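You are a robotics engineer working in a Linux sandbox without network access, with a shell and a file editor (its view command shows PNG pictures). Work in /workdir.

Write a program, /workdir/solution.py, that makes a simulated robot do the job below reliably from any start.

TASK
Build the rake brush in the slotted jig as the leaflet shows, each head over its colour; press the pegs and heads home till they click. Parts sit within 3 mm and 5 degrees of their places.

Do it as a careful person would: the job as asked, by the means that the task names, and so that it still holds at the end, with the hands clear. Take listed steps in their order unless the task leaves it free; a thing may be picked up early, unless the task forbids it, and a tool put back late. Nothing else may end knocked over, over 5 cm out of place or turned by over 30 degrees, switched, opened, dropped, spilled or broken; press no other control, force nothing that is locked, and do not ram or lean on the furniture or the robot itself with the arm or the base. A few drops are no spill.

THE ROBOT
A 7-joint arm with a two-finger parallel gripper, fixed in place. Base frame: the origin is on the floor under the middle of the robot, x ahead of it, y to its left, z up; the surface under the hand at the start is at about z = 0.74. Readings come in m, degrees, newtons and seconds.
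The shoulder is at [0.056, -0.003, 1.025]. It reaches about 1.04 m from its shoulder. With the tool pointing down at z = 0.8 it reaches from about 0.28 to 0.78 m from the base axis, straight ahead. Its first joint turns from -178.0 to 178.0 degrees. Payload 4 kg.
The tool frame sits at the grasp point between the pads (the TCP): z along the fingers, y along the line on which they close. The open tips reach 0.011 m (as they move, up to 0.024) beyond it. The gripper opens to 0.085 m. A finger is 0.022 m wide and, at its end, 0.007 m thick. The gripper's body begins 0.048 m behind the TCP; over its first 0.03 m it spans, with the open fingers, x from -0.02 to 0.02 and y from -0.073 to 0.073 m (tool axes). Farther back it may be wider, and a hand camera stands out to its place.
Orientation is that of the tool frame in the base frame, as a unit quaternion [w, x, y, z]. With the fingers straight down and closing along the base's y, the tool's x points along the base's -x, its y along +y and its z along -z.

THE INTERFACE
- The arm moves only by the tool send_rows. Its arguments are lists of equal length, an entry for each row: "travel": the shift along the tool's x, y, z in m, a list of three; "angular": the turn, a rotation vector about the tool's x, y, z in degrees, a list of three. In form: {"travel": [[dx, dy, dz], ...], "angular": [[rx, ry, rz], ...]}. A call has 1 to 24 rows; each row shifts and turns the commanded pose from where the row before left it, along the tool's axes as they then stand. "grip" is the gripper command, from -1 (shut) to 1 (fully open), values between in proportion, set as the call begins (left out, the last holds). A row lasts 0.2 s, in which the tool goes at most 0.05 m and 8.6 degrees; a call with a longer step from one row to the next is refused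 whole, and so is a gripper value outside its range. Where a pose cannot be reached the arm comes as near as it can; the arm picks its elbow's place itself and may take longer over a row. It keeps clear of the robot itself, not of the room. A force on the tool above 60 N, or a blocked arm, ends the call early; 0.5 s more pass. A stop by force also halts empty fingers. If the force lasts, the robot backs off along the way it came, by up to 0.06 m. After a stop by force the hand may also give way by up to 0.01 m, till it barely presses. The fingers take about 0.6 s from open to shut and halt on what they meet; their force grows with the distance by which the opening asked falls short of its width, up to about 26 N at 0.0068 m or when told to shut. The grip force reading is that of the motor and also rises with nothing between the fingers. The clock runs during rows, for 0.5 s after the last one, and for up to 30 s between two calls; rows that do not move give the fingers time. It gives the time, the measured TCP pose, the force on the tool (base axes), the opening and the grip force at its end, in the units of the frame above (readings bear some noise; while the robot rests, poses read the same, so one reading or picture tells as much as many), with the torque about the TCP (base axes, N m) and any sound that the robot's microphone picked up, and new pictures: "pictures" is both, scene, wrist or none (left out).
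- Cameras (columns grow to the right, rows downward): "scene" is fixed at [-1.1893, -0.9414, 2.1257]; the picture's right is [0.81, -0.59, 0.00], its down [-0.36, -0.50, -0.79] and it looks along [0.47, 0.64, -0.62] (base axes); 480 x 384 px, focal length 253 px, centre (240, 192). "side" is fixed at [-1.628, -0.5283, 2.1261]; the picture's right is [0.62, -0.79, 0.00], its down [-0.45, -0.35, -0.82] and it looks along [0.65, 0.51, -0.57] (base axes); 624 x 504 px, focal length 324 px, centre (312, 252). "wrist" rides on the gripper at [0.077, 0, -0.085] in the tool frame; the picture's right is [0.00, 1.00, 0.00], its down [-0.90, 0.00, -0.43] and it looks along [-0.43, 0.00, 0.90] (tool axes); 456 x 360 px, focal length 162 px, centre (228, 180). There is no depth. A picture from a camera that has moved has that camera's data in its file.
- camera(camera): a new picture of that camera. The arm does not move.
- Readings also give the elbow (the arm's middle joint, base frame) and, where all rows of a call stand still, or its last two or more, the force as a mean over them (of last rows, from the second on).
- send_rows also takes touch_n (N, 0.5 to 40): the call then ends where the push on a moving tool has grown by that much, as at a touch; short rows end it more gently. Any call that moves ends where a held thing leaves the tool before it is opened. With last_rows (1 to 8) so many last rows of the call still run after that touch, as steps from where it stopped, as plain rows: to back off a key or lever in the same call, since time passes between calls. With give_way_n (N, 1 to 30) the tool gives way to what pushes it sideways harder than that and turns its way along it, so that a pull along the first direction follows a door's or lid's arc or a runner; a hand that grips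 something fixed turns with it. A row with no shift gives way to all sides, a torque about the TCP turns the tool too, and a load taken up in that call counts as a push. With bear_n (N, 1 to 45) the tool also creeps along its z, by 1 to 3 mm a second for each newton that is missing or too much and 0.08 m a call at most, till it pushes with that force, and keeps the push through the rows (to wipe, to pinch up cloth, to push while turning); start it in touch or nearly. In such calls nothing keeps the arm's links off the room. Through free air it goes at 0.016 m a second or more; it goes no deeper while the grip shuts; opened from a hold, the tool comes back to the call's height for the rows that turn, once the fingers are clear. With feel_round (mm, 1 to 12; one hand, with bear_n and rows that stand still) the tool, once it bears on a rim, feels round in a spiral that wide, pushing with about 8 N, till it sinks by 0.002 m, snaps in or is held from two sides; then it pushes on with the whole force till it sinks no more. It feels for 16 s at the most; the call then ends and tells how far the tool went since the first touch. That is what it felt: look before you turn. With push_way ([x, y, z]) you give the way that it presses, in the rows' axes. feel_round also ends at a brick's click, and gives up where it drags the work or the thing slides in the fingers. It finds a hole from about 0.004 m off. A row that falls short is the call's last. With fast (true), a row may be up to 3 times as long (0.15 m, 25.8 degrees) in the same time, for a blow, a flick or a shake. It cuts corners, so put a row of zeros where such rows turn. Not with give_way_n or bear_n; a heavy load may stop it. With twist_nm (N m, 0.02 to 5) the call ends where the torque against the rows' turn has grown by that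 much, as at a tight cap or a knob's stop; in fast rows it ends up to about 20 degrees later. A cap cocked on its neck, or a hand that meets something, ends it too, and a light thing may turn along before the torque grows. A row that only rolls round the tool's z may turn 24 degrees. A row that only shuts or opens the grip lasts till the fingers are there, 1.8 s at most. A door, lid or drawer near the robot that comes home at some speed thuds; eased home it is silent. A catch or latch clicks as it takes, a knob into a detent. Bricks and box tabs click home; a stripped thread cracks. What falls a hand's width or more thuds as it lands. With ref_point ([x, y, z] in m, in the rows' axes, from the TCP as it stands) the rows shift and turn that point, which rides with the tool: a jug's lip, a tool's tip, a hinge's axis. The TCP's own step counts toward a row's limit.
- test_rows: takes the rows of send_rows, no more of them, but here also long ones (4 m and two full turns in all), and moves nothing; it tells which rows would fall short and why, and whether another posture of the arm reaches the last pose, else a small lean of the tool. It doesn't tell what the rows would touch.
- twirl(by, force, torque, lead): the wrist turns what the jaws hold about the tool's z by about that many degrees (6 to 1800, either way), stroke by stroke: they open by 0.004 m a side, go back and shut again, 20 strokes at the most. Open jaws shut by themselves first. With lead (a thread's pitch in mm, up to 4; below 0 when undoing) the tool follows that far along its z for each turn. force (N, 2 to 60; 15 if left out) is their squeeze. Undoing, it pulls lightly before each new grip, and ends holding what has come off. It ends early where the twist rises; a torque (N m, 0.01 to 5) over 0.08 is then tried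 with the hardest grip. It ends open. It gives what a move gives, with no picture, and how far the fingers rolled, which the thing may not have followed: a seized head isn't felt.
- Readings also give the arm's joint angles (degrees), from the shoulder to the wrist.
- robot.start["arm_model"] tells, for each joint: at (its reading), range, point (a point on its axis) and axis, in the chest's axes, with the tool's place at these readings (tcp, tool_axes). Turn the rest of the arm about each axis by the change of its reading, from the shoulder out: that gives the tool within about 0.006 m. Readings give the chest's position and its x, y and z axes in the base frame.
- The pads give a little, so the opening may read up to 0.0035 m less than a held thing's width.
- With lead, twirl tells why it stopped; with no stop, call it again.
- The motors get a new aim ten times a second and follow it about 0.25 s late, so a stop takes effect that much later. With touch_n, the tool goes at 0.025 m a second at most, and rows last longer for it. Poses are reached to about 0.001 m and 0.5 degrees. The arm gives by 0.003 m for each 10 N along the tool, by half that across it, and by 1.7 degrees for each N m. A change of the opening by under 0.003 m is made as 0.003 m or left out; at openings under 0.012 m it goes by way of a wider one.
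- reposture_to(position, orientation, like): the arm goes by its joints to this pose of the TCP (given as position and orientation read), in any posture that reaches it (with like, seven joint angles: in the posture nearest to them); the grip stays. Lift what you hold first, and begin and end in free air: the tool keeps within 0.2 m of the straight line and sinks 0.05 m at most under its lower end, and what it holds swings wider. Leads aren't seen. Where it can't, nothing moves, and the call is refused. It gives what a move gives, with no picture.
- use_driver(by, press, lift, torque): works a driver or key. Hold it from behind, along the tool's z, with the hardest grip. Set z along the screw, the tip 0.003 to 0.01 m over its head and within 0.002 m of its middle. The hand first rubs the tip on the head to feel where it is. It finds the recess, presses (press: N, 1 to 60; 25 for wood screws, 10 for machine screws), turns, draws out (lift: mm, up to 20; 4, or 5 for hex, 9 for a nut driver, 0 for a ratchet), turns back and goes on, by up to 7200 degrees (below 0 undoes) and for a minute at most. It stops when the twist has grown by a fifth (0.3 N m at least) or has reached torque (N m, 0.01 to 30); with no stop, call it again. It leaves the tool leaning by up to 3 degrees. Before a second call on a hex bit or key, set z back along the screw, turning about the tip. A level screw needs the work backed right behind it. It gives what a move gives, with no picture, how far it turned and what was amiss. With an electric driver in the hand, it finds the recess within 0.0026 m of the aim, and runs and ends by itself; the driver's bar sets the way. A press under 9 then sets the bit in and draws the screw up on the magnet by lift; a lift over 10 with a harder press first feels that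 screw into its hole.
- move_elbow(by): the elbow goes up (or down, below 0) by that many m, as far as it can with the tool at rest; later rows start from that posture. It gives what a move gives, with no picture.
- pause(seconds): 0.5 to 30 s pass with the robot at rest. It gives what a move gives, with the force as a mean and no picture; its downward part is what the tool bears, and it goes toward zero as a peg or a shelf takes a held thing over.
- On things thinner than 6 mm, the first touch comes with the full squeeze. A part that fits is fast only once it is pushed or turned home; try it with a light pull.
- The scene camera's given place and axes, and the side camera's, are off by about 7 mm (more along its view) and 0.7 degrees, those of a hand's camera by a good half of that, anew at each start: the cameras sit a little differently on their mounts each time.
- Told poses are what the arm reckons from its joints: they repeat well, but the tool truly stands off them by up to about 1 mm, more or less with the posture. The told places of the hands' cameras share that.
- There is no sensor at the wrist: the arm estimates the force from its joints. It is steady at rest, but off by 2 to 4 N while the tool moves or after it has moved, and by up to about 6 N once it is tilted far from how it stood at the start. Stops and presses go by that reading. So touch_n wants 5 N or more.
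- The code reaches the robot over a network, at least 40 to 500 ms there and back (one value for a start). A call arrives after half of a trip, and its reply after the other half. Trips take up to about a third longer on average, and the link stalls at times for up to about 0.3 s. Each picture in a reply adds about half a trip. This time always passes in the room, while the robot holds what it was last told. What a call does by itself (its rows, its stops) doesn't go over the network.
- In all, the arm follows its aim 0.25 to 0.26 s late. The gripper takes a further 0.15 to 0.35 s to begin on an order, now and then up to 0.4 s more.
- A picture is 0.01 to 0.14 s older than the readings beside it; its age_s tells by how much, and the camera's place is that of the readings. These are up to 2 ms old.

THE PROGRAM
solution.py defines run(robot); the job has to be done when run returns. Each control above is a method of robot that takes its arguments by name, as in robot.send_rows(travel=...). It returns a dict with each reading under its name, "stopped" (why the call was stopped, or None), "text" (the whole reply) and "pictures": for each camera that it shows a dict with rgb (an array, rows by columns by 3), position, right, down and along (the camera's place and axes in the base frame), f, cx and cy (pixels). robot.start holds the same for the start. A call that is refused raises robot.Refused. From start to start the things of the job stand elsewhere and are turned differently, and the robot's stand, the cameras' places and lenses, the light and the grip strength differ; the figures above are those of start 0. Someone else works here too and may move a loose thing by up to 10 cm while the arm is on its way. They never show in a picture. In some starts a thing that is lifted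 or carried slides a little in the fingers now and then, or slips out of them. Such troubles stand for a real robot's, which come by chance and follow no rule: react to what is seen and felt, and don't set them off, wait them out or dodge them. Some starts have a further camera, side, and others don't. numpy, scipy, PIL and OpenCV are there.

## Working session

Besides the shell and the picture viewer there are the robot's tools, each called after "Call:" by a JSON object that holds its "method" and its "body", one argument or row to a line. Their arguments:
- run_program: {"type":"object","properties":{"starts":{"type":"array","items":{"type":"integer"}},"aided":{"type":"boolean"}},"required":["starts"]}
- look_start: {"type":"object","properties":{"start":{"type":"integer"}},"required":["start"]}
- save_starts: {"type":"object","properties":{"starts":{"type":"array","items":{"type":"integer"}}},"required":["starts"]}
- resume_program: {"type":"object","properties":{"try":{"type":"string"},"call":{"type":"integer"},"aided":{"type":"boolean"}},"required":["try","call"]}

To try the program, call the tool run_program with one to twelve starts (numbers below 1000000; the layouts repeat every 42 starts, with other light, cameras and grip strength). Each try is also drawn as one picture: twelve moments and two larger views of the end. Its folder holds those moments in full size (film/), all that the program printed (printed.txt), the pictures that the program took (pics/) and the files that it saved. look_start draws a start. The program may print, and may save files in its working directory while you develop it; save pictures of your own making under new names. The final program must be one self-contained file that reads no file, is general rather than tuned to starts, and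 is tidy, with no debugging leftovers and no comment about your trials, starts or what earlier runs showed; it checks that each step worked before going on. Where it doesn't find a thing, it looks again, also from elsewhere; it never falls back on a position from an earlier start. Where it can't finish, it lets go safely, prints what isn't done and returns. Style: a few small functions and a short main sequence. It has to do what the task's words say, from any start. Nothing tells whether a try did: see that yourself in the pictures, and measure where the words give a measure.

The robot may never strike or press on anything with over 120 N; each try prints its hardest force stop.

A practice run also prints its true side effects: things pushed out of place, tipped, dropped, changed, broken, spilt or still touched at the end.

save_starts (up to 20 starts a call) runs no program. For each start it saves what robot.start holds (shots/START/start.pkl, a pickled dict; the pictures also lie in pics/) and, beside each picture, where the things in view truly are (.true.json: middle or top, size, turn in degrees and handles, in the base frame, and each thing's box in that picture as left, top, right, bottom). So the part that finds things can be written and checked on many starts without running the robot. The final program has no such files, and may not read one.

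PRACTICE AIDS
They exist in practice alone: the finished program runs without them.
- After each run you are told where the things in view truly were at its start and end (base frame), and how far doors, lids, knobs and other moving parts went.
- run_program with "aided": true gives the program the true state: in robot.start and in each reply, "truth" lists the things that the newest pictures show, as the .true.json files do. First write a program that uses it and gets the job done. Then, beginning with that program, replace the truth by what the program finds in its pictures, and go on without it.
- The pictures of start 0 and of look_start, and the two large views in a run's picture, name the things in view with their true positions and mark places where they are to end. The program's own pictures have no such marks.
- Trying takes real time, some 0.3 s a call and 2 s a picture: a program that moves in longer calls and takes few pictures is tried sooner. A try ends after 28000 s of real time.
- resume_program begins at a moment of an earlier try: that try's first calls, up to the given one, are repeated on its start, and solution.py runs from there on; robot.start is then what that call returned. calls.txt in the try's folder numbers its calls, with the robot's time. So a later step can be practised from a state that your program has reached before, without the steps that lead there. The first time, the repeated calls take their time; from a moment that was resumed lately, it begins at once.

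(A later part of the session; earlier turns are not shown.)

```bash
cd /workdir/dev; cat src/50_plan.py src/55_look.py
```

```text
# ---------------------------------------------------------------- choosing grasps

class Part:
    """A part of the brush, with its pose as last known (None: not found) and the pose meant for it."""

    def __init__(self, kind, place=0.0, rack=None):
        self.kind, self.home = kind, pose(p=(0, place, kind.home))
        self.pose = self.rack = rack
        self.racked, self.mounted, self.seated = rack is not None, False, False

    def solids(self):
        return [] if self.pose is None else placed(self.pose, self.kind.solids)


# A hold is the part's pose in the tool frame once the fingers have shut; a gape is their opening before that.
Grasps = namedtuple("Grasps", "tools holds costs width")
Plan = namedtuple("Plan", "cost width gape hold pick pick_posture goal put_posture")
HOVER, LOOSE = 0.035, 0.009


def spins(kind, step):
    """The turns about its own axis after which a part looks the same."""
    return pose(turn(Z, np.arange(0, 360, 180 if kind in (STOCK, YOKE) else step)))


def tools_at(R, middle, bite, width):
    """Tool poses whose tips reach by "bite" beyond a middle, as far as the mat lets them; and that bite."""
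    overhang = 0.011 * np.abs(R[:, 2, 0]) + (width / 2 + 0.011) * np.abs(R[:, 2, 1]) + 0.0018
    deepest = (middle[:, 2] - floor_under(middle) - overhang) / np.maximum(-R[:, 2, 2], 0.1)
    bite = np.minimum(bite, deepest - 0.3 * (0.012 - bite))
    return pose(R, middle + (bite - tip_reach(width))[:, None] * R[:, :, 2]), bite


def side_grasps(kind, where, least_bite=-1):
    """Grasps across a part's length."""
    low, high = kind.grippable
    frames = where @ spins(kind, 15) @ (pose(np.array([Z, X, Y]).T, 0.0085 * Z) if kind is YOKE else np.eye(4))
    places = np.linspace(low, high, 1 + int((high - low) / (0.0149 if kind is YOKE else 0.0029)))
    frame, place, lean, bite, side = grid(range(len(frames)), places, np.arange(0, 151, 7.5), (0.012, 0.007, 0.002),
                                          (0, 180)).reshape(-1, 5).T
    frames = frames[frame.astype(int)]
    R = frames[:, :3, :3] @ turn(Y, lean) @ DOWN @ turn(Z, side)
    tools, bite = tools_at(R, frames[:, :3, 3] + place[:, None] * frames[:, :3, 2], bite, kind.width)
    along, lean = np.arange(low, high, 0.001), np.radians(lean)[:, None]
    across, behind = (along - place[:, None]) * np.sin(lean), (along - place[:, None]) * np.cos(lean) + bite[:, None]
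    on_pad = (np.abs(across) < 0.0105) & (behind > 0.0005) & (behind < 0.035)
    contact = on_pad.sum(1)
    lever = np.abs((on_pad * along).sum(1) / np.maximum(contact, 1) - kind.balance)
    shallow = np.maximum(0.006 - (behind * on_pad).max(1), 0)
    costs = 0.06 * np.maximum(20 - contact, 0) + 25 * lever + 200 * shallow + 2 * np.abs(R[:, 2, 1]) + 0.8 * (1 + R[:, 2, 2])
    usable = (R[:, 2, 2] < -0.4) & (contact > 6) & (bite > least_bite)
    return Grasps(tools[usable], inv(tools[usable]) @ where, costs[usable], kind.width)


def end_grasps(kind, where):
    """Grasps from end to end, for a round part that lies too close to something for one across it."""
    spin, aside, bite, side = grid(np.arange(0, 360, 7.5), np.arange(-3, 4) * 0.003, (0.012, 0.005), (0, 180)).reshape(-1, 4).T
    R = where[:3, :3] @ turn(Z, spin) @ turn(X, 90) @ turn(Z, side)
    tools, bite = tools_at(R, middle_of(kind, where) + aside[:, None] * R[:, :, 0], bite, kind.length)
    costs = 2.5 + 80 * np.abs(aside) - 60 * bite + 1 + R[:, 2, 2]
    usable = (R[:, 2, 2] < -0.6) & (bite > 0.001) & (kind not in (STOCK, YOKE))
    return Grasps(tools[usable], inv(tools[usable]) @ where, costs[usable], kind.length)


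def askew(grasps, count=8000):
    """Some of these grasps made askew and off centre, leaving it to the fingers to draw the part straight."""
    chosen = RANDOM.permutation(np.resize(np.arange(len(grasps.costs)), count * bool(len(grasps.costs))))
    skew, off = RANDOM.uniform(-1, 1, (2, len(chosen)))
    tips = grasps.tools[chosen] @ pose(p=tip_reach(grasps.width) * Z)
    tools = (pose(turn(Z, 30 * skew) @ tips[:, :3, :3], tips[:, :3, 3])
             @ pose(p=np.outer(0.006 * off, Y) - tip_reach(grasps.width) * Z))
    return Grasps(tools, grasps.holds[chosen], grasps.costs[chosen] + 0.5 + 2 * skew ** 2 + 0.5 * off ** 2, grasps.width)


def rough_grasps(kind, where):
    """All the grasps that will do for moving a part to a better spot."""
    grasps = [side_grasps(kind, where), end_grasps(kind, where)]
    if kind is PEG:
        shank = side_grasps(kind._replace(width=0.0055, grippable=(0.001, 0.024)), where, least_bite=0.002)
        grasps.append(shank._replace(costs=shank.costs + 1.5))
    return grasps + [askew(g) for g in grasps]


def tightness(sweep, balls, solids):
    """A cost for passing close to things at any of these stacks of poses; infinite for no room."""
    gaps = np.full(len(sweep[0]), 0.005)
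    for poses in sweep:
        free = gaps > 0.0006
        if free.any():
            gaps[free] = np.minimum(gaps[free], clearance(poses[free], balls, solids, 0.005))
    return np.where(gaps > 0.0006, 4 * np.exp(-np.abs(gaps) / 0.001), np.inf)


def room_for(tools, opening, solids, own=()):
    """The tightness for the hand at these poses and above them; "own" are the solids between the fingers."""
    balls, things = hand_balls(opening), [s for s in solids if s.stuff not in ("mat", "tape")]
    cost = np.where(clearance(tools, balls, [MAT], 0.004) > 0.0006, 0, np.inf)
    for heights, obstacles in (((0, 0.015, 0.04, 0.08, 0.13), things), ((0, 0.006, 0.015), own)):
        free = np.isfinite(cost)
        cost[free] += tightness([raised(tools[free], h) for h in heights], balls, obstacles)
    return cost


def plan_move(arm, own, grasps, goals, solids, limit):
    """The best way, under that limit of cost, to take a part with the solids "own" to one of the goals; or None."""
    steep = -grasps.holds[:, 2, :3] @ goals[:, 2, :3].T
    stretch = arm.kinematics.stretch(raised(grasps.tools, HOVER / 2))
    costs = np.where(steep > 0.35, (grasps.costs + stretch)[:, None] + 1.5 * (1 - steep), np.inf)
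    gapes = np.clip(grasps.width + np.array([0.017, 0.026, 0.011, 0.006]), 0.0125, FULL_OPENING)
    order = np.argsort(costs.min(1))
    best = None
    for batch in np.array_split(order, 1 + len(order) // 200):
        if not len(batch) or costs[batch[0]].min() + 0.8 > limit:
            break
        shut = room_for(grasps.tools[batch], grasps.width, solids)
        tight = np.maximum([room_for(grasps.tools[batch], gape, solids, own) for gape in gapes], shut)
        cost = costs[batch] + tight.min(0)[:, None]
        i, j = np.nonzero(cost < limit)
        puts = goals[j] @ inv(grasps.holds[batch[i]])
        tight_put = np.maximum(room_for(puts, grasps.width, solids), room_for(puts, grasps.width + LOOSE, solids))
        cost = cost[i, j] + tight_put + arm.kinematics.stretch(puts)
        chosen = [k for k in np.argsort(cost)[:30] if cost[k] < limit]
        if not chosen:
            continue
        gape, i, j = gapes[tight.argmin(0)[i[chosen]]], batch[i[chosen]], j[chosen]
        q_pick, pick_strain = arm.kinematics.postures(raised(grasps.tools[i], HOVER / 2), arm.q)
        q_put, put_strain = arm.kinematics.postures(raised(puts[chosen], HOVER / 2), q_pick, calm=0.5)
        cost = cost[chosen] + pick_strain + put_strain
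        k = cost.argmin()
        if cost[k] < limit:
            limit = cost[k]
            best = Plan(limit, grasps.width, gape[k], grasps.holds[i[k]], grasps.tools[i[k]], q_pick[k], goals[j[k]], q_put[k])
    return best


def plan_mounting(arm, part, where, solids, limit):
    kind = part.kind
    goals = raised(part.home, kind.release - kind.home) @ spins(kind, 30 if kind is PEG else 90)
    return plan_move(arm, placed(where, kind.solids), side_grasps(kind, where), goals, solids, limit)


def free_spots(arm, part, solids):
    """Free spots on the mat from which the part can well be mounted, the best first."""
    kind = part.kind
    spots = np.array([lying(kind, *spot) for spot in
                      grid((-0.15, -0.12, -0.09), np.arange(-0.27, 0.28, 0.03), (0, 90, 270)).reshape(-1, 3)])
    gaps = clearance(spots, balls_in(kind.solids), [s for s in solids if s.stuff not in ("mat", "tape")], 0.04)
    middles = np.array([middle_of(kind, spot) for spot in spots])
    appeal = (100 * gaps - 2 * norm(middles - middle_of(kind, part.pose), axis=1) - 2 * np.abs(middles[:, 1])
              - 10 * np.abs(middles[:, 0] + 0.12))
    for limit in (4.5, 7):
        for i in np.argsort(-appeal)[:12]:
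            if gaps[i] > 0.01 and plan_mounting(arm, part, spots[i], solids, limit):
                yield spots[i]


def plan_parking(arm, part, solids, later=()):
    """A move to a free spot from which the part can well be mounted, also once the "later" solids stand."""
    best = None
    for spot in islice(free_spots(arm, part, [*solids, *later]), 1):
        for grasps in rough_grasps(part.kind, part.pose):
            goals = raised(spot, 0.0005) @ spins(part.kind, 15)
            best = plan_move(arm, part.solids(), grasps, goals, solids, best.cost if best else 14) or best
    return best


# ---------------------------------------------------------------- looking

class Bench:
    """The robot at its bench, with what is known of the things there."""

    def __init__(self, robot):
        self.arm, self.eye = Arm(robot), np.eye(4)
        self.fixed, self.parts, self.held = [], [], None

    def loose(self):
        return [part for part in self.parts if not part.mounted and not part.racked]

    def others(self, but=None):
        return [solid for part in self.parts if part is not but for solid in part.solids()]

    def solids(self, but=None):
        return self.fixed + self.others(but)

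    def picture(self):
        picture = Picture(self.arm.rest(1, pictures="wrist")["pictures"]["wrist"], self.arm.opening)
        picture.camera = self.arm.base @ picture.told @ self.eye
        return picture

    def views(self, pictures):
        return [view_of(picture, self.fixed) for picture in pictures]

    def go(self, goals, costs):
        """Travels to the cheapest of these tool poses that has room and is within reach."""
        room = clearance(goals, self.arm.balls(), self.solids()) > 0.015
        costs = np.where(room, costs + self.arm.kinematics.stretch(goals), np.inf)
        order = np.argsort(costs)[:np.isfinite(costs).sum()]
        for batch in np.split(order, (24, 120, 400)):
            if len(batch):
                postures, strain = self.arm.kinematics.postures(goals[batch], self.arm.q)
                best = np.argmin(costs[batch] + strain)
                if np.isfinite(strain[best]):
                    return self.arm.travel(goals[batch[best]], postures[best], self.solids())
        raise Trouble("no pose within reach for a look")

    def look(self, target, away, lean=0 * Z, roll=None, at=None):
        """A picture of the target from about so far away; the hand leans by the rotation vector "lean" (degrees)."""
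        slant, side, spin, farther = grid((0, 12, 25, 40), range(0, 360, 45), range(0, 360, 30), (1, 1.25, 1.6)).reshape(-1, 4).T
        R = turn(lean, norm(lean)) @ turn(Z, side) @ turn(Y, slant) @ turn(Z, spin - side) @ DOWN
        cameras = target - (away * farther)[:, None] * R[:, :, 2]
        costs = slant / 15 + 2 * farther + np.where((slant == 0) & (side > 0), np.inf, 0)
        if roll is not None:
            costs += 2 - 2 * np.cos(np.radians(spin - roll))
        if at is not None:
            costs += 3 * np.any([hit(target, cameras - target, solid) < 1 for solid in self.solids(at)], 0)
        self.go(pose(R, cameras - R @ CAMERA_MOUNT[:3, 3]), costs)
        return self.picture()


def spot_bench(bench, overviews, heading):
    """Adds a look over the table from high up; gives the bench's rough pose if racks, tapes and jig stand out."""
    bench.arm.rebase(np.eye(4))
    bench.fixed = [box("other", (0.8, 0, TABLE_HEIGHT), (0.6, 1.5, 0.15))]
    bench.go(pose(turn(Z, heading)) @ pose(turn(Y, -20) @ turn(Z, [180]) @ DOWN, (0.6, 0, TABLE_HEIGHT + 0.38)), 0)
    overviews.append(bench.picture())
    worth, place = guess_bench(overviews, TABLE_HEIGHT)
    if worth < 0.5:
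        raise Trouble("the jig isn't in sight")
    return place


def scan(bench, away=0.27):
    """Pictures of the whole mat."""
    loose = box("other", (0, 0, 0.04), (0.25, 0.45, 0.04))
    spots = [(-0.04, y, 0) for y in (0.27, 0.09, -0.09, -0.27)] + [(0.13, y, 0) for y in (-0.27, -0.09, 0.09, 0.27)]
    bench.fixed.append(loose)
    try:
        return [bench.look(np.array(spot), away, -15 * Y, roll=180) for spot in spots]
    finally:
        bench.fixed.pop()


def measure_bench(bench, place, zoom):
    """Fixes the bench frame, the camera's seat and the leaflet's place; gives the pictures taken for it."""
    bench.arm.rebase(place)
    bench.fixed = FIXED + [solid._replace(half=solid.half + (0.02, 0.11, 0)) for solid in placed(pose(p=(0.1, 0, 0)), LEAFLET)]
    pictures = scan(bench, 0.27 / zoom)
    pictures += [bench.look(0.046 * Z, 0.18 / zoom, 8 * side * X, roll=180 + 90 * side) for side in (1, -1)]
    pictures.append(bench.look(LABEL.pose[:3, 3], 0.22 / zoom, -42 * Y, roll=90))
    place, bench.eye, share = calibrate(pictures, place, np.eye(4))
    if share < 0.5:
        raise Trouble("the jig's place couldn't be measured")
    bench.arm.rebase(place)
    for picture in pictures:
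        picture.camera = bench.arm.base @ picture.told @ bench.eye
    bench.fixed = FIXED + placed(find_leaflet(pictures), LEAFLET)
    return pictures


def read_label(pictures):
    """The kinds of head that the coloured squares on the jig ask for, from right to left."""
    spots = grid([-0.037], np.linspace(-0.005, 0.005, 5), np.linspace(0.025, 0.035, 5)).reshape(-1, 3) + np.outer(ROW, Y)[:, None]
    wanted = np.array([STUFFS[colour][:3] for colour in COLOURS])
    for picture in sorted(pictures, key=lambda p: angle_between(p.camera[:3, 3] - LABEL.pose[:3, 3], -X)):
        shades = np.median(np.log(sample(picture.rgb, picture.project(spots)) + 8) @ TO_SHADES, 1)
        misfit = norm((shades - shades.mean(0))[:, None] - (wanted - wanted.mean(0)), axis=2)
        squares, heads = linear_sum_assignment(misfit ** 2)
        if misfit[squares, heads].max() < 0.4:
            return [HEADS[i] for i in heads]
    raise Trouble("the colours on the jig couldn't be read")


def survey(bench):
    """Finds the bench and reads its label, from ever new viewpoints if need be; gives pictures and heads."""
    overviews = [bench.picture()]
    for heading, zoom in ((0, 1), (45, 1.1), (-45, 0.9), (85, 1.05), (-85, 0.95), (20, 1), (-20, 1.15)):
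        try:
            pictures = measure_bench(bench, spot_bench(bench, overviews, heading), zoom)
            return pictures, read_label(pictures)
        except Trouble as trouble:
            print(f"Looking again: {trouble}.")
    raise Trouble("the jig wasn't found")


def find_parts(bench, pictures):
    """Finds all the parts that lie about, the larger and gaudier ones first."""
    views = bench.views(pictures)
    for part in bench.loose():
        part.racked = part.rack is not None and fit_standing(part.kind, part.rack, views, bench.solids(part)) > -0.15
        part.pose = part.rack if part.racked else None
    for part in sorted(bench.loose(), key=lambda part: (part.kind is PEG, part.kind not in HEADS)):
        where, worth = find(part.kind, views, bench.fixed, bench.others(part))
        part.pose = where if worth > 0.1 else None


def look_closely(bench, part):
    """Two pictures of a lying part, from either side of its length."""
    middle = middle_of(part.kind, part.pose)
    length = unit(part.pose[:3, 1 if part.kind in (STOCK, YOKE) else 2] * (1, 1, 0))
    return bench.views([bench.look(middle, 0.16, side * 18 * length, at=part) for side in (1, -1)])


def locate(bench, part):
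    """Measures where a part lies now; searches near by, then all over, if it isn't where it was."""
    kind = part.kind
    for away in (0.27, 0.22, 0.3, 0.25):
        if part.pose is None:
            part.pose, _ = find(kind, bench.views(scan(bench, away)), bench.fixed, bench.others(part))
        views = look_closely(bench, part)
        where, worth = fit_lying(kind, part.pose, views, bench.solids(part))
        if worth < 0.45:
            near_by = find(kind, views, bench.fixed, bench.others(part), middle_of(kind, where))
            where, worth = max((where, worth), near_by, key=lambda fit: fit[1])
        moved = norm(middle_of(kind, where) - middle_of(kind, part.pose))
        part.pose = where if worth > 0.25 else None
        if worth > 0.25 and moved < 0.03:
            return
    raise Lost(f"the {kind.name} wasn't found")
```

```bash
cd /workdir/dev; cat src/60_steps.py; cat debug.py; cat t28.py; cat build.sh ed.py dumps.py t20.py
```

```text
# ---------------------------------------------------------------- handling the parts

def pick(bench, part, plan, slack=0.0035):
    """Takes the part as planned and lifts it; gives its pose in the tool frame."""
    arm = bench.arm
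    arm.grip(plan.gape)
    arm.travel(raised(plan.pick, HOVER), plan.pick_posture, bench.solids())
    if arm.lower(plan.pick) > 0.003:
        raise Trouble(f"something is in the way at the {part.kind.name}")
    arm.grip(0)
    part.racked = False
    if abs(arm.opening + 0.001 - plan.width) > slack:
        arm.grip(plan.gape)
        raise Trouble(f"the fingers missed the {part.kind.name}")
    off = inv(arm.tool) @ plan.pick
    hold = nudged([off[0, 3], 0, off[2, 3], 0, off[0, 2], 0]) @ plan.hold
    arm.load, bench.held = placed(hold, part.kind.solids), (part, plan)
    arm.line(raised(arm.aim, HOVER))
    return hold


def let_go(bench):
    """Eases the push, opens the fingers and draws them back."""
    arm = bench.arm
    arm.line(arm.tool)
    arm.load, bench.held = [], None
    arm.grip(max(arm.opening + LOOSE, 0.015))
    arm.line(arm.aim @ pose(p=-0.04 * Z))
    arm.line(raised(arm.aim, 0.04))


def lay_down(bench, put, posture):
    arm = bench.arm
    arm.travel(raised(put, HOVER), posture, bench.solids(bench.held[0]))
    arm.lower(put)
    let_go(bench)


def push(arm, floor, most, steady=0.0):
    """Presses down in small steps till a click, the floor's height or that force; tells whether it met with it.

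    With "steady" above 0 it works against the arm's drifting aside.
    """
    clicks, idle, start, force = arm.clicks, arm.reading["contact_force"][2], arm.tool[:3, 3], 0
    while arm.clicks == clicks and force < most and arm.tool[2, 3] > floor and arm.aim[2, 3] > floor - 0.025:
        step = steady * (start - arm.tool[:3, 3]) * (1, 1, 0) - 0.002 * Z
        force = arm.line(shifted(arm.aim, step), step=0.0015)["contact_force"][2] - idle
    return force >= most


def pecks(tool):
    """Level shifts round a hole, the likelier first: a part's place is less sure along the pads than between them."""
    i, j = grid(range(-4, 5), range(-2, 3)).reshape(-1, 2).T
    along, between, closing = 0.0022 * (i + j % 2 / 2), 0.0019 * j, unit(tool[:3, 1] * (1, 1, 0))
    shifts = np.outer(along, np.cross(Z, closing)) + np.outer(between, closing)
    return shifts[np.argsort(np.hypot(along, 1.4 * between))[:21]]


def enter(arm, put, depth):
    """Lowers the held part to "put", which lies by that depth in its hole; tells whether it went in.

    Where it meets the rim, it is lifted and tried a little aside, since dragging would turn it in the fingers.
    """
    height = depth + 0.015
    for shift in pecks(put):
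        arm.line(shifted(put, shift + height * Z))
        left = arm.lower(shifted(put, shift - 0.002 * Z), step=0.003) - 0.002
        if abs(left - depth) > 0.005:
            break
        height = left + 0.005
        arm.line(raised(arm.tool, 0.005))
    return left < depth - 0.005


def insert(bench, part, plan):
    """Brings the part over its place and lowers it in, as far as it goes while it is held."""
    arm, kind, clicks = bench.arm, part.kind, bench.arm.clicks
    put, depth = plan.goal @ inv(pick(bench, part, plan)), kind.entry - kind.release
    arm.travel(raised(put, depth + 0.02), plan.put_posture, bench.solids(part))
    if not enter(arm, put, depth):
        raise Trouble(f"the {kind.name} didn't go in")
    if kind in HEADS:
        push(arm, put[2, 3] - 0.004, 28)
        part.seated = arm.clicks > clicks
    elif kind in (CANE, YOKE):
        part.seated = push(arm, put[2, 3] - 0.005, 8) and arm.tool[2, 3] < put[2, 3] + 0.003
    let_go(bench)
    part.pose, part.mounted = part.home, True


def press_home(bench, part):
    """Presses on the part's top with the shut finger tips, till it clicks or stands firm at the right height."""
    arm, kind, clicks = bench.arm, part.kind, bench.arm.clicks
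    spin, slant = grid((90, 270), (0, 15, -15, 30, -30)).reshape(-1, 2).T
    arm.grip(0)
    left = []
    for y in (-PEG_PLACE, PEG_PLACE) if kind is YOKE else (0,):
        top = apply(part.home, (0, y, kind.length))
        tips = pose(turn(Y, slant) @ turn(Z, spin) @ DOWN, top + 0.05 * Z)
        bench.go(tips @ pose(p=-tip_reach(0) * Z), np.abs(slant) / 10)
        goal = pose(arm.aim[:3, :3], top) @ pose(p=-tip_reach(0) * Z)
        arm.lower(goal, 6)
        firm = push(arm, goal[2, 3] - 0.005, 30 if kind in (PEG, *HEADS) else 8, steady=0.6)
        left.append(arm.tool[2, 3] - goal[2, 3] - 0.007 * abs(arm.tool[2, 1]) if firm else -1)
        arm.line(raised(arm.tool, 0.05))
    part.seated = arm.clicks > clicks or np.abs(left).max() < 0.003
    if not part.seated and max(left) < 0:
        part.pose, part.mounted = None, False
        raise Trouble(f"the {kind.name} isn't in its place")
    if not part.seated:
        raise Trouble(f"the {kind.name} doesn't go home")


def get_clear(bench):
    """Puts back whatever the fingers hold, and lifts and opens them."""
    arm = bench.arm
    if arm.opening < 0.003:
        arm.load, bench.held = [], None
    arm.line(raised(arm.tool, 0.06 if bench.held else 0.03))
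    if bench.held:
        plan = bench.held[1]
        lay_down(bench, plan.pick, plan.pick_posture)
    arm.grip(FULL_OPENING)


# ---------------------------------------------------------------- the job

def built_before(bench, part):
    """The solids that the brush will have gained by this part's turn."""
    earlier = bench.parts[:bench.parts.index(part)]
    return [s for other in earlier if not other.mounted for s in placed(other.home, other.kind.solids)]


def neighbours(bench, part, reach):
    """The loose parts that come within that reach of this one, or of the space just over it; the nearest first."""
    balls, lifts = balls_in(part.solids()), pose(p=np.outer((0.006, 0.015, 0.03), Z))
    gaps = {other: clearance(lifts, balls, other.solids(), 1.0).min() for other in bench.loose() if other is not part}
    return sorted((other for other in gaps if gaps[other] < reach), key=gaps.get)


def lying_on(bench, part):
    return [other for other in neighbours(bench, part, -0.001)
            if middle_of(other.kind, other.pose)[2] > middle_of(part.kind, part.pose)[2] + 0.004]


def make_room(bench, part):
    """Moves the part to a better spot or, failing that, one that lies on it or next to it; gives the one moved."""
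    for other in lying_on(bench, part) or [part] + neighbours(bench, part, 0.05):
        if other is not part:
            locate(bench, other)
        plan = plan_parking(bench.arm, other, bench.solids(other), built_before(bench, other))
        if plan:
            put = plan.goal @ inv(pick(bench, other, plan, slack=0.006))
            other.pose = plan.goal
            lay_down(bench, put, plan.put_posture)
            return other
    raise Trouble(f"there is no grasp for the {part.kind.name}")


def clear_from_jig(bench, part):
    """Moves a part that the growing brush would shut in; tells whether that is settled."""
    if part.pose is None or norm(middle_of(part.kind, part.pose)[:2] / (0.16, 0.19)) > 1:
        return True
    if plan_mounting(bench.arm, part, part.pose, bench.solids(part) + built_before(bench, part), 5):
        return True
    locate(bench, part)
    return make_room(bench, part) is part


def mount(bench, part):
    """Puts the part in its place, or does a step toward that; tells whether it is in."""
    if not part.mounted and not part.racked:
        try:
            locate(bench, part)
        except Lost:  # It may have fallen into its place; pressing there will tell.
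            part.pose, part.mounted = part.home, True
    if not part.mounted:
        awkward = not part.racked and (lying_on(bench, part) or propped(part.kind, part.pose))
        plan = not awkward and plan_mounting(bench.arm, part, part.pose, bench.solids(part), 7)
        if not plan:
            return not make_room(bench, part)
        insert(bench, part, plan)
    if not part.seated:
        press_home(bench, part)
    return True


def persist(step, bench, part, tries):
    """Repeats a step till it is done, with a fresh look over the mat after any trouble; tells whether it is."""
    upset = False
    for _ in range(tries):
        try:
            get_clear(bench)
            if upset:
                find_parts(bench, scan(bench))
            upset = False
            if step(bench, part):
                return True
        except (Trouble, bench.arm.robot.Refused) as trouble:
            print(f"Trying again: {trouble}.")
            upset = True
    return False


def withdraw(bench, _):
    bench.go(pose(turn(Z, range(0, 360, 30)) @ DOWN, (-0.15, 0, 0.32)), 0)
    return True


def run(robot):
    bench = Bench(robot)
    try:
        pictures, heads = survey(bench)
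    except Trouble as trouble:
        print(f"Nothing is built: {trouble}.")
        return
    bench.parts = ([Part(STOCK)] + [Part(CANE, y, hole) for y, hole in zip(ROW, CANE_HOLES)] + [Part(YOKE)]
                   + [Part(PEG, y) for y in (-PEG_PLACE, PEG_PLACE)] + [Part(kind, y) for kind, y in zip(heads, ROW)])
    find_parts(bench, pictures)
    for part in bench.loose()[1:]:
        persist(clear_from_jig, bench, part, 5)
    for part in bench.parts:
        if not persist(mount, bench, part, 12):
            break
    persist(withdraw, bench, None, 2)
    undone = [part.kind.name for part in bench.parts if not part.seated]
    print(f"Not in place: {', '.join(undone)}." if undone else "The brush is built.")

# ======== DEBUG HOOKS (practice only)
import pickle, time, traceback
LOG=open('log.txt','w'); TRUTH={'all':[], 'last':[]}; DUMP=[]
def log(*a):
    print(*a,file=LOG,flush=True)
def mm(v,d=1): return np.round(np.array(v)*1000,d).tolist()
def tname(kind): return {'stock':'brush stock','cane':'short cane','yoke':'brush yoke','peg':'locking peg'}.get(kind.name) or kind.name.replace(' head',' brush head')
def truth_err(arm,kind,where):
    L=[t for t in TRUTH['last'] if t['name']==tname(kind)]
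    if not L or where is None: return 'no truth'
    m=middle_of(kind,where); t=min(L,key=lambda t:norm(apply(arm.base,t['centre'])-m))
    return 'true-est %s tilt %.0f/%.0f'%(mm(apply(arm.base,t['centre'])-m),t['tilt'],angle_between(where[:3,2],Z))
class Spy:
    def __init__(s,robot): s.r=robot; s.start=robot.start; s.Refused=robot.Refused; s.n=0; s.arm=None
    def __getattr__(s,name):
        def call(**k):
            try: r=getattr(s.r,name)(**k)
            except s.Refused as e: log('   REFUSED',name,str(e)[:150]); raise
            s.n+=1
            if r.get('truth'): TRUTH['last']=r['truth']
            base=s.arm.base if s.arm else np.eye(4)
            o={a:round(b,2) if isinstance(b,float) else b for a,b in k.items() if a not in('travel','angular','position','orientation','like','push_way','pictures')}
            extra={a:r[a] for a in r if a not in s.start and not a.startswith(('joints allow','mean','truth','stopped')) and r[a]}
            if 'position' in r: log('   #%d t%.0f'%(s.n,r['time']),name[:4],o or '',mm(apply(base,r['position'])),'w%.1f'%(r['width']*1000),np.round(base[:3,:3]@r['contact_force'],1).tolist(),(r['stopped'] or '').replace('the force on the tool changed by as much as was asked','TOUCH')[:90],extra or '')
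            return r
        return call
def hook(name,before=None,after=None):
    f=globals()[name]
    def g(*a,**k):
        if before: before(*a,**k)
        t0=time.process_time()
        try: r=f(*a,**k)
        except Trouble as e:
            if not hasattr(e,'seen'): log('!!',name,e); e.seen=1
            raise
        if after: after(r,time.process_time()-t0,*a,**k)
        return r
    globals()[name]=g
_B=Bench.__init__
def _init(self,robot):
    global BENCH
    _B(self,robot); robot.arm=self.arm; BENCH=self
Bench.__init__=_init
_P=Bench.picture
def _pic(self):
    p=_P(self); r=self.arm.reading
    DUMP.append(dict(n=self.arm.robot.n,shot=r['pictures']['wrist'],opening=self.arm.opening,base=self.arm.base,eye=self.eye,tool=self.arm.tool,truth=r.get('truth'),load=[tuple(x) for x in self.arm.load],fixed=[tuple(x) for x in self.fixed],parts=[(x.kind.name,x.pose,x.mounted) for x in self.parts]))
    return p
Bench.picture=_pic
def peek(tag,kind,where):
    if BENCH.arm.robot.start.get('truth') is not None:
        BENCH.picture(); DUMP[-1].update(tag=tag,kind=kind.name,where=where); log('  ',tag,kind.name,truth_err(BENCH.arm,kind,where))
hook('guess_bench',after=lambda r,t,*a:log('guess',round(r[0],2),mm(r[1][:3,3]),'%.1fs'%t))
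hook('calibrate',after=lambda r,t,*a:log('calib',round(r[2],2),mm(r[0][:3,3]),'yaw %.2f'%np.degrees(np.arctan2(r[0][1,0],r[0][0,0])),mm(r[1][:3,3]),'%.1fs'%t))
hook('find_leaflet',after=lambda r,t,*a:log('leaflet',mm(r[:3,3])))
hook('read_label',after=lambda r,t,*a:log('label',[k.name for k in r]))
hook('find',after=lambda r,t,kind,*a:log('  find',kind.name,round(r[1],2),mm(middle_of(kind,r[0]),0),'%.1fs'%t))
hook('locate',after=lambda r,t,b,p:log('  located',p.kind.name,mm(middle_of(p.kind,p.pose),0),truth_err(b.arm,p.kind,p.pose),'%.1fs'%t))
hook('fit_lying',after=lambda r,t,kind,*a:log('    fit',kind.name,round(r[1],2),mm(middle_of(kind,r[0]),0)))
hook('mount',before=lambda b,p:log('== mount',p.kind.name),after=lambda r,t,b,p:r and (get_clear(b),b.look(middle_of(p.kind,p.home)*(1,1,0)+(p.kind.home+p.kind.length)*Z,0.15,-30*Y),peek('mounted',p.kind,p.home)))
hook("pick",before=lambda b,p,pl,**k:log('  pick cost %.1f w%.0f/%.0f'%(pl.cost,pl.width*1000,pl.gape*1000),mm(pl.pick[:3,3],0),'z',pl.pick[:3,2].round(2),'goal',mm(pl.goal[:3,3],0),'put z',(pl.goal@inv(pl.hold))[:3,2].round(2)),after=lambda r,t,b,p,pl,**k:peek('held',p.kind,b.arm.tool@r))
hook('make_room',before=lambda b,p:log('== make room for',p.kind.name),after=lambda r,t,b,p:EVENTS.append(r.kind.name[:4]))
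hook('let_go',before=lambda b:b.held and peek('before release',b.held[0].kind,b.arm.tool@b.arm.load[0].pose@inv(b.held[0].kind.solids[0].pose)))
_L=Arm.lower
def _lower(self,goal,*a,**k):
    b=BENCH
    if b.held and not getattr(b,'hovered',None) is b.held:
        b.hovered=b.held; peek('hover',b.held[0].kind,self.tool@self.load[0].pose@inv(b.held[0].kind.solids[0].pose))
    return _L(self,goal,*a,**k)
Arm.lower=_lower
hook('press_home',before=lambda b,p:log('  press',p.kind.name))
hook('plan_parking',after=lambda r,t,*a:log('  plan_parking',bool(r),'%.1fs'%t))
EVENTS=[]
_run=run
def run(robot):
    spy=Spy(robot)
    try: _run(spy)
    except Exception as e: log(traceback.format_exc()); print('EXC',repr(e)[:200])
    print('calls',spy.n,'t %.0f'%BENCH.arm.reading['time'],'mounted',sum(p.mounted for p in BENCH.parts),'clicks',BENCH.arm.clicks,'parked',*EVENTS,'cpu %.0f'%time.process_time())
    pickle.dump(dict(dump=DUMP,start={k:v for k,v in robot.start.items() if k not in('pictures',)}),open('dump.pkl','wb'))
hook('enter',before=lambda *a:ENT.append(BENCH.arm.robot.n),after=lambda r,t,*a:(log('  enter',r,'pecks',(BENCH.arm.robot.n-ENT[-1]+1)//3),(BENCH.arm.robot.n-ENT[-1]>4) and EVENTS.append('[%s pecks %d]'%(BENCH.held[0].kind.name[:4],(BENCH.arm.robot.n-ENT[-1]+1)//3))))
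ENT=[]
exec(open('/workdir/dev/t20.py').read().split("if __name__")[0])
import sys
src=open('/workdir/dev/sol.py').read(); i=src.index('def calibrate('); j=src.index('def find_leaflet')
code=src[i:j].replace('def calibrate','def cal2').replace('0.01, 0.01, 0.01])','0.01, 0.01, 0.01]+EXTRA)').replace('nudged(x[6:])','nudged(x[6:12])').replace('), share','), share, x[12:]')
code=code.replace('p.project(world, p.told @ seat)','p.project(world, fix(p,x[12:]) @ p.told @ seat)')
exec(code)
def fixj(p,d):
    w=d@p.axes; return pose(Rotation.from_rotvec(w).as_matrix(),d@np.cross(p.points,p.axes))
def fixf(p,d):
    return pose(p=d[3*p.i:3*p.i+3])
for name in sys.argv[1:]:
    D=dump(name); k=[i for i,e in enumerate(D) if len(e['parts'])][0]; E=D[k-11:k]; pics=[e['pic'] for e in E]; place=inv(D[-1]['base'])
    b=offline_bench(name,D[k]['n']); b.arm.rebase(np.eye(4)); K=b.arm.kinematics
    for i,p in enumerate(pics):
        q=K.postures((p.told@inv(CAMERA_MOUNT))[None],np.radians([0,35,0,85,0,60,0]))[0]; _,pts,ax=K.forward(q); p.points,p.axes,p.i=pts[0],ax[0],i
    st=[t for e in D[-8:] for t in (e['truth'] or []) if t['name']=='brush stock'][-1]['centre']
    p0=place.copy(); p0[2,3]=0.74
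    f=lambda r:'%.2f xy %s eye %s'%(r[2],((r[0][:2,3]-st[:2])*1000).round(1),(r[1][:3,3]*1000).round(1))
    fix=fixj; EXTRA=[1e-7]*7; a=cal2(pics,p0,np.eye(4)); EXTRA=[0.002]*7; c=cal2(pics,p0,np.eye(4))
    print(name[4:],f(a),'|',f(c),np.degrees(c[3]).round(2))
    if name.endswith('18'):
        fix=fixf; EXTRA=[0.002]*33; c=cal2(pics,p0,np.eye(4)); print(f(c)); print((c[3].reshape(-1,3)*1000).round(1).T)
#!/bin/bash
# build.sh [extra.py ...] : concatenates src/*.py (and extras) into solution.py and dev/sol.py
cd /workdir/dev
cat src/*.py > sol.py
cat sol.py "$@" > ../solution.py
python -m py_compile ../solution.py && wc -l ../solution.py
def sub(f,a,b):
    s=open('/workdir/dev/src/'+f).read(); assert s.count(a)==1,(f,a,s.count(a)); open('/workdir/dev/src/'+f,'w').write(s.replace(a,b))
def between(f,a,b,new):
    s=open('/workdir/dev/src/'+f).read(); i=s.index(a); j=s.index(b,i) if b else len(s); open('/workdir/dev/src/'+f,'w').write(s[:i]+new+s[j:])
exec(open('/workdir/dev/load.py').read())
import glob
class Lazy(dict):
    def __missing__(e,k):
        if k!='pic': raise KeyError(k)
        p=Picture(e['shot'],e['opening']); p.camera=e['base']@p.told@e['eye']; e['pic']=p; return p
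def dump(name):
    d=pickle.load(open(glob.glob(f'/workdir/runs/*{name}/dump.pkl')[-1],'rb')); D=[Lazy(e) for e in d['dump']]
    last=D[-1]
    for e in D:
        e['fixed']=[Solid(*x) for x in e['fixed']]; e['load']=[Solid(*x) for x in e['load']]
        e['base']=last['base']; e['eye']=last['eye']
    return D
def bgr(p): return p.rgb[...,::-1].astype('u1').copy()
KINDS={k.name:k for k in [STOCK,CANE,YOKE,PEG]+HEADS}
def tname(kind): return {'stock':'brush stock','cane':'short cane','yoke':'brush yoke','peg':'locking peg'}.get(kind.name) or kind.name.replace(' head',' brush head')
def true_of(e):
    k=KINDS[e['kind']]; L=[t for t in e['truth'] if t['name']==tname(k)]; m=middle_of(k,e['where'])
    if not L: return None
    t=min(L,key=lambda t:norm(apply(e['base'],t['centre'])-m)); d=apply(e['base'],t['centre'])-m
    return (d,t) if norm(d)<0.03 else None
exec(open('/workdir/dev/dumps.py').read())
np.set_printoptions(precision=2,suppress=True,linewidth=150)
def offline_bench(name,n):
    D=dump(name); start=pickle.load(open(glob.glob(f'/workdir/runs/*{name}/dump.pkl')[-1],'rb'))['start']
    e=[x for x in D if x['n']<=n][-1]
    class R: pass
    r=R(); r.start=start; b=Bench(r); b.arm.rebase(inv(e['base'])); b.fixed=e['fixed']
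    for (nme,w,m),y in zip(e['parts'],[0,*ROW,0,-PEG_PLACE,PEG_PLACE,*ROW]):
        b.parts.append(Part(KINDS[nme],y)); b.parts[-1].pose=w; b.parts[-1].mounted=m
    b.arm.travel=lambda g,q,s:print('go',g[:3,3]*1000,g[:3,2],np.degrees(q)); b.picture=lambda:None
    return b
if __name__=='__main__':
    b=offline_bench('020_start9',370); y=b.parts[6]; m=middle_of(YOKE,y.pose); print(m,y.pose[:3,1])
    for side in (1,-1):
        try: b.look(m,0.16,side*18*y.pose[:3,1],at=y)
        except Trouble as t: print(t)
```

```bash
cd /workdir; ls runs | tail -22; cat dev/exp5.py; cat runs/023*/log.txt | cut -c1-140 | head -90
```

```text
020_start4
020_start5
020_start7
020_start8
020_start9
021_start0
021_start10
021_start11
021_start2
021_start3
021_start4
021_start7
021_start9
022_start12
022_start13
022_start14
022_start15
022_start16
022_start17
022_start18
022_start19
023_start13
def run(robot):
    arm=Arm(robot); arm.rebase(pose(turn(Z,-0.04),(0.670,-0.1005,0.7396)))
    def st(tag):
        r=arm.rest(2,pictures='wrist'); L=[t for t in r['truth'] if t['name']=='locking peg' and apply(arm.base,t['centre'])[1]>0.04]
        print(tag,(arm.tool[:3,3]*1000).round(1),'aim z %.1f'%(arm.aim[2,3]*1000),np.round(r['contact_force'],1),[((apply(arm.base,t['centre'])*1000).round(1).tolist(),t['tilt']) for t in L])
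    def stir(radius,n=12,rounds=2):
        a=np.linspace(0,2*np.pi*rounds,n*rounds+1); p=radius*np.c_[np.cos(a)-1,np.sin(a),0*a]
        d=np.diff(p,axis=0)@arm.aim[:3,:3]; arm.note(robot.send_rows(travel=d.tolist(),angular=(0*d).tolist()))
    st('hover'); home=shifted(arm.aim,np.array([0.0085,0.004,0]))
    arm.line(home); arm.lower(raised(home,-0.02),5,step=0.001); st('touch'); zc=arm.aim.copy()
    for p in (0.001,0.002,0.003,0.004):
        arm.line(raised(zc,-p),step=0.001); st('preload %.0f'%(p*1000)); stir(0.002); st(' stirred')
    arm.line(raised(zc,0.005)); st('up')cat: 'runs/023*/log.txt': No such file or directory
```

```bash
cd /workdir; ls runs/023_start13; cat runs/023_start13/printed.txt | cut -c1-200; grep -n "enter" runs/022_start14/log.txt | head -20; sed -n '/== mount peg/,+40p' runs/022_start14/log.txt | cut -c1-150 | head -60
```

```text
calls.txt
film
film.png
pics
printed.txt
solution.py
hover [-10.7  83.5 195.7] aim z 195.8 [-0.8 -2.3 -0.9] [([-1.0, 66.5, 168.4], 2)]
touch [ -1.5  87.9 180.7] aim z 180.7 [ 0.  -1.2 -0.8] [([8.0, 70.5, 153.4], 2)]
preload 1 [ -1.6  88.3 180.3] aim z 179.7 [ 0.4 -0.8  0.3] [([8.0, 71.5, 153.4], 2)]
 stirred [ -1.7  87.8 180. ] aim z 179.7 [ 0.  -0.5  1.4] [([8.0, 70.5, 152.4], 2)]
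preload 2 [ -1.8  88.3 179.4] aim z 178.7 [-0.1 -0.3  3.2] [([8.0, 71.5, 152.4], 2)]
 stirred [ -2.3  86.9 179.6] aim z 178.7 [ 0.6 -0.7  1.9] [([7.0, 70.5, 152.4], 2)]
preload 3 [ -2.1  87.  179.4] aim z 177.7 [ 0.2 -0.2  3. ] [([8.0, 70.5, 152.4], 2)]
 stirred [ -2.5  86.9 179.4] aim z 177.7 [0.1 0.  4.5] [([7.0, 70.5, 152.4], 2)]
preload 4 [ -1.4  87.3 179.4] aim z 176.7 [ 0.1 -0.7  5.4] [([8.0, 70.5, 152.4], 2)]
 stirred [ -1.8  87.1 179.4] aim z 176.7 [1.3 0.7 5.5] [([7.0, 70.5, 152.4], 2)]
up [ -1.8  87.6 184.9] aim z 185.7 [ 0.9 -0.9  0.1] [([8.0, 70.5, 157.4], 2)]
135:  enter True pecks 1
178:  enter True pecks 1
210:  enter True pecks 1
242:  enter True pecks 1
274:  enter True pecks 1
306:  enter True pecks 1
384:  enter True pecks 1
460:  enter True pecks 1
522:  enter True pecks 2
583:  enter True pecks 1
643:  enter True pecks 1
689:  enter True pecks 1
773:  enter True pecks 1
822:  enter True pecks 1
== mount peg
   #306 t505 repo  [13.8, 110.9, 152.2] w85.3 [1.4, -1.5, 1.4]  
   #307 t507 repo  [27.6, 288.0, 65.0] w85.3 [0.5, -0.6, 0.7]  
   #308 t508 send  [27.6, 287.8, 65.3] w85.3 [0.6, -0.6, 0.8]  
   #309 t511 repo  [6.7, 330.3, 91.6] w85.3 [4.8, -0.8, 0.1]  
   #310 t512 send  [6.7, 330.0, 91.1] w85.3 [4.9, -0.8, 0.1]  
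    fit peg 0.75 [57.0, 374.0, 6.0]
  located peg [57.0, 374.0, 6.0] true-est [-1.1, 0.3, -0.3] tilt 90/90 1.3s
== make room for peg
  plan_parking True 0.9s
  pick cost 1.5 w13/30 [69.0, 380.0, 26.0] z [ 0.  0. -1.] goal [-120.0, 110.0, 7.0] put z [-0.  0. -1.]
   #311 t515 send {'grip': -0.29} [6.7, 330.1, 91.3] w30.4 [4.8, -0.9, 0.0]  
   #312 t517 repo  [69.1, 379.6, 61.3] w30.4 [1.5, 0.7, 1.3]  
   #313 t519 send {'touch_n': 7} [68.9, 379.6, 26.2] w30.4 [2.5, -0.9, 2.2]  
   #314 t520 send {'grip': -1.0} [68.8, 379.5, 26.1] w12.8 [2.4, -1.0, 2.2]  
   #315 t521 send  [68.6, 379.5, 61.5] w12.8 [3.3, -0.8, 0.3]  
   #316 t522 send  [68.8, 379.6, 61.7] w12.8 [3.3, -0.7, 0.3]  
   held peg true-est [-0.0, 0.4, 0.3] tilt 90/90
   #317 t523 repo  [68.4, 379.3, 91.9] w12.8 [3.3, 1.1, 1.5]  
   #318 t526 repo  [-26.1, 228.6, 92.3] w12.8 [3.1, 0.4, 0.1]  
   #319 t528 repo  [-120.2, 76.1, 91.7] w12.8 [-0.1, -1.2, 1.8]  
   #320 t529 repo  [-119.6, 76.7, 62.0] w12.8 [2.1, -0.3, 3.1]  
   #321 t530 send  [-119.7, 76.9, 62.0] w12.8 [2.1, -0.3, 3.1]  
   hover peg true-est [0.2, 0.5, -0.2] tilt 90/90
   #322 t532 send {'touch_n': 7} [-120.3, 77.2, 26.1] w12.8 [1.0, -0.1, 1.0]  
   #323 t533 send  [-120.0, 77.0, 26.6] w12.8 [1.1, -0.1, 0.9]  
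   before release peg true-est [-0.1, -0.0, 0.7] tilt 90/90
   #324 t534 send  [-120.0, 77.1, 26.6] w12.8 [1.1, -0.1, 1.0]  
   #325 t535 send {'grip': -0.49} [-120.0, 77.1, 26.6] w21.2 [1.2, -0.1, 1.0]  
   #326 t536 send  [-120.0, 76.6, 66.8] w21.2 [2.9, 1.8, 1.0]  
   #327 t537 send  [-119.7, 76.8, 107.0] w21.6 [4.4, 0.8, 1.8]  
   #328 t538 send  [-119.5, 77.0, 137.5] w21.2 [3.3, 0.2, 1.7]  
   #329 t540 send {'grip': 1.0} [-119.7, 76.8, 137.4] w85.3 [1.7, -0.1, 0.8]  
== mount peg
   #330 t543 repo  [-80.0, 128.8, 99.5] w85.3 [2.7, -1.2, 1.9]  
   #331 t544 send  [-79.9, 128.7, 100.0] w85.3 [2.9, -0.8, 1.9]  
   #332 t548 repo  [-133.9, 156.5, 91.0] w85.3 [0.4, 1.1, 2.2]  
   #333 t549 send  [-133.7, 156.6, 90.9] w85.3 [0.4, 1.1, 2.2]  
    fit peg 0.75 [-116.0, 90.0, 6.0]
  located peg [-116.0, 90.0, 6.0] true-est [-0.3, -0.1, -0.3] tilt 90/90 2.2s
  pick cost 3.6 w13/30 [-116.0, 68.0, 29.0] z [ 0.    0.38 -0.92] goal [0.0, -66.0, 113.0] put z [ 0.46  0.8  -0.38]
== mount peg
   #376 t612 repo  [-32.9, -143.7, 294.3] w84.8 [5.2, -1.1, -0.5]  
   #377 t615 repo  [-5.6, 280.2, 154.0] w85.3 [2.8, -1.5, 1.4]  
   #378 t616 repo  [-5.8, 280.4, 93.5] w85.3 [2.8, -1.9, 1.7]  
   #379 t617 send  [-5.8, 280.3, 94.1] w85.3 [2.8, -1.8, 1.8]  
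   #380 t620 repo  [-33.5, 273.7, 95.1] w85.3 [3.6, 0.5, 0.8]  
   #381 t623 repo  [-61.5, 268.6, 96.3] w85.3 [1.9, 0.3, -0.3]  
   #382 t623 send  [-61.5, 268.6, 96.6] w85.3 [2.0, 0.4, -0.4]  
    fit peg 0.59 [-48.0, 327.0, 6.0]
  located peg [-48.0, 327.0, 6.0] true-est [-0.6, 0.6, -0.3] tilt 90/90 1.3s
  pick cost 2.7 w13/30 [-39.0, 301.0, 27.0] z [-0.24  0.67 -0.71] goal [0.0, 66.0, 113.0] put z [-0.   -0.71 -0.71]
   #383 t625 send {'grip': -0.29} [-61.9, 268.6, 96.6] w30.4 [1.4, -0.5, 1.0]  
   #384 t628 repo  [-50.0, 285.4, 79.0] w30.4 [2.9, 1.2, 3.2]  
   #385 t631 repo  [-38.6, 300.9, 62.0] w30.4 [0.7, -0.1, 4.4]  
   #386 t633 send {'touch_n': 7} [-38.2, 302.0, 26.8] w30.4 [2.8, 2.3, 5.3]  
   #387 t634 send {'grip': -1.0} [-38.2, 302.0, 26.8] w12.8 [2.7, 2.4, 5.5]  
   #388 t635 send  [-38.6, 301.5, 62.6] w12.8 [1.3, 1.1, 2.7]  
   #389 t636 send  [-38.4, 301.6, 62.3] w12.8 [1.1, 1.1, 2.6]  
   held peg true-est [-0.5, 1.0, -0.1] tilt 89/90
```

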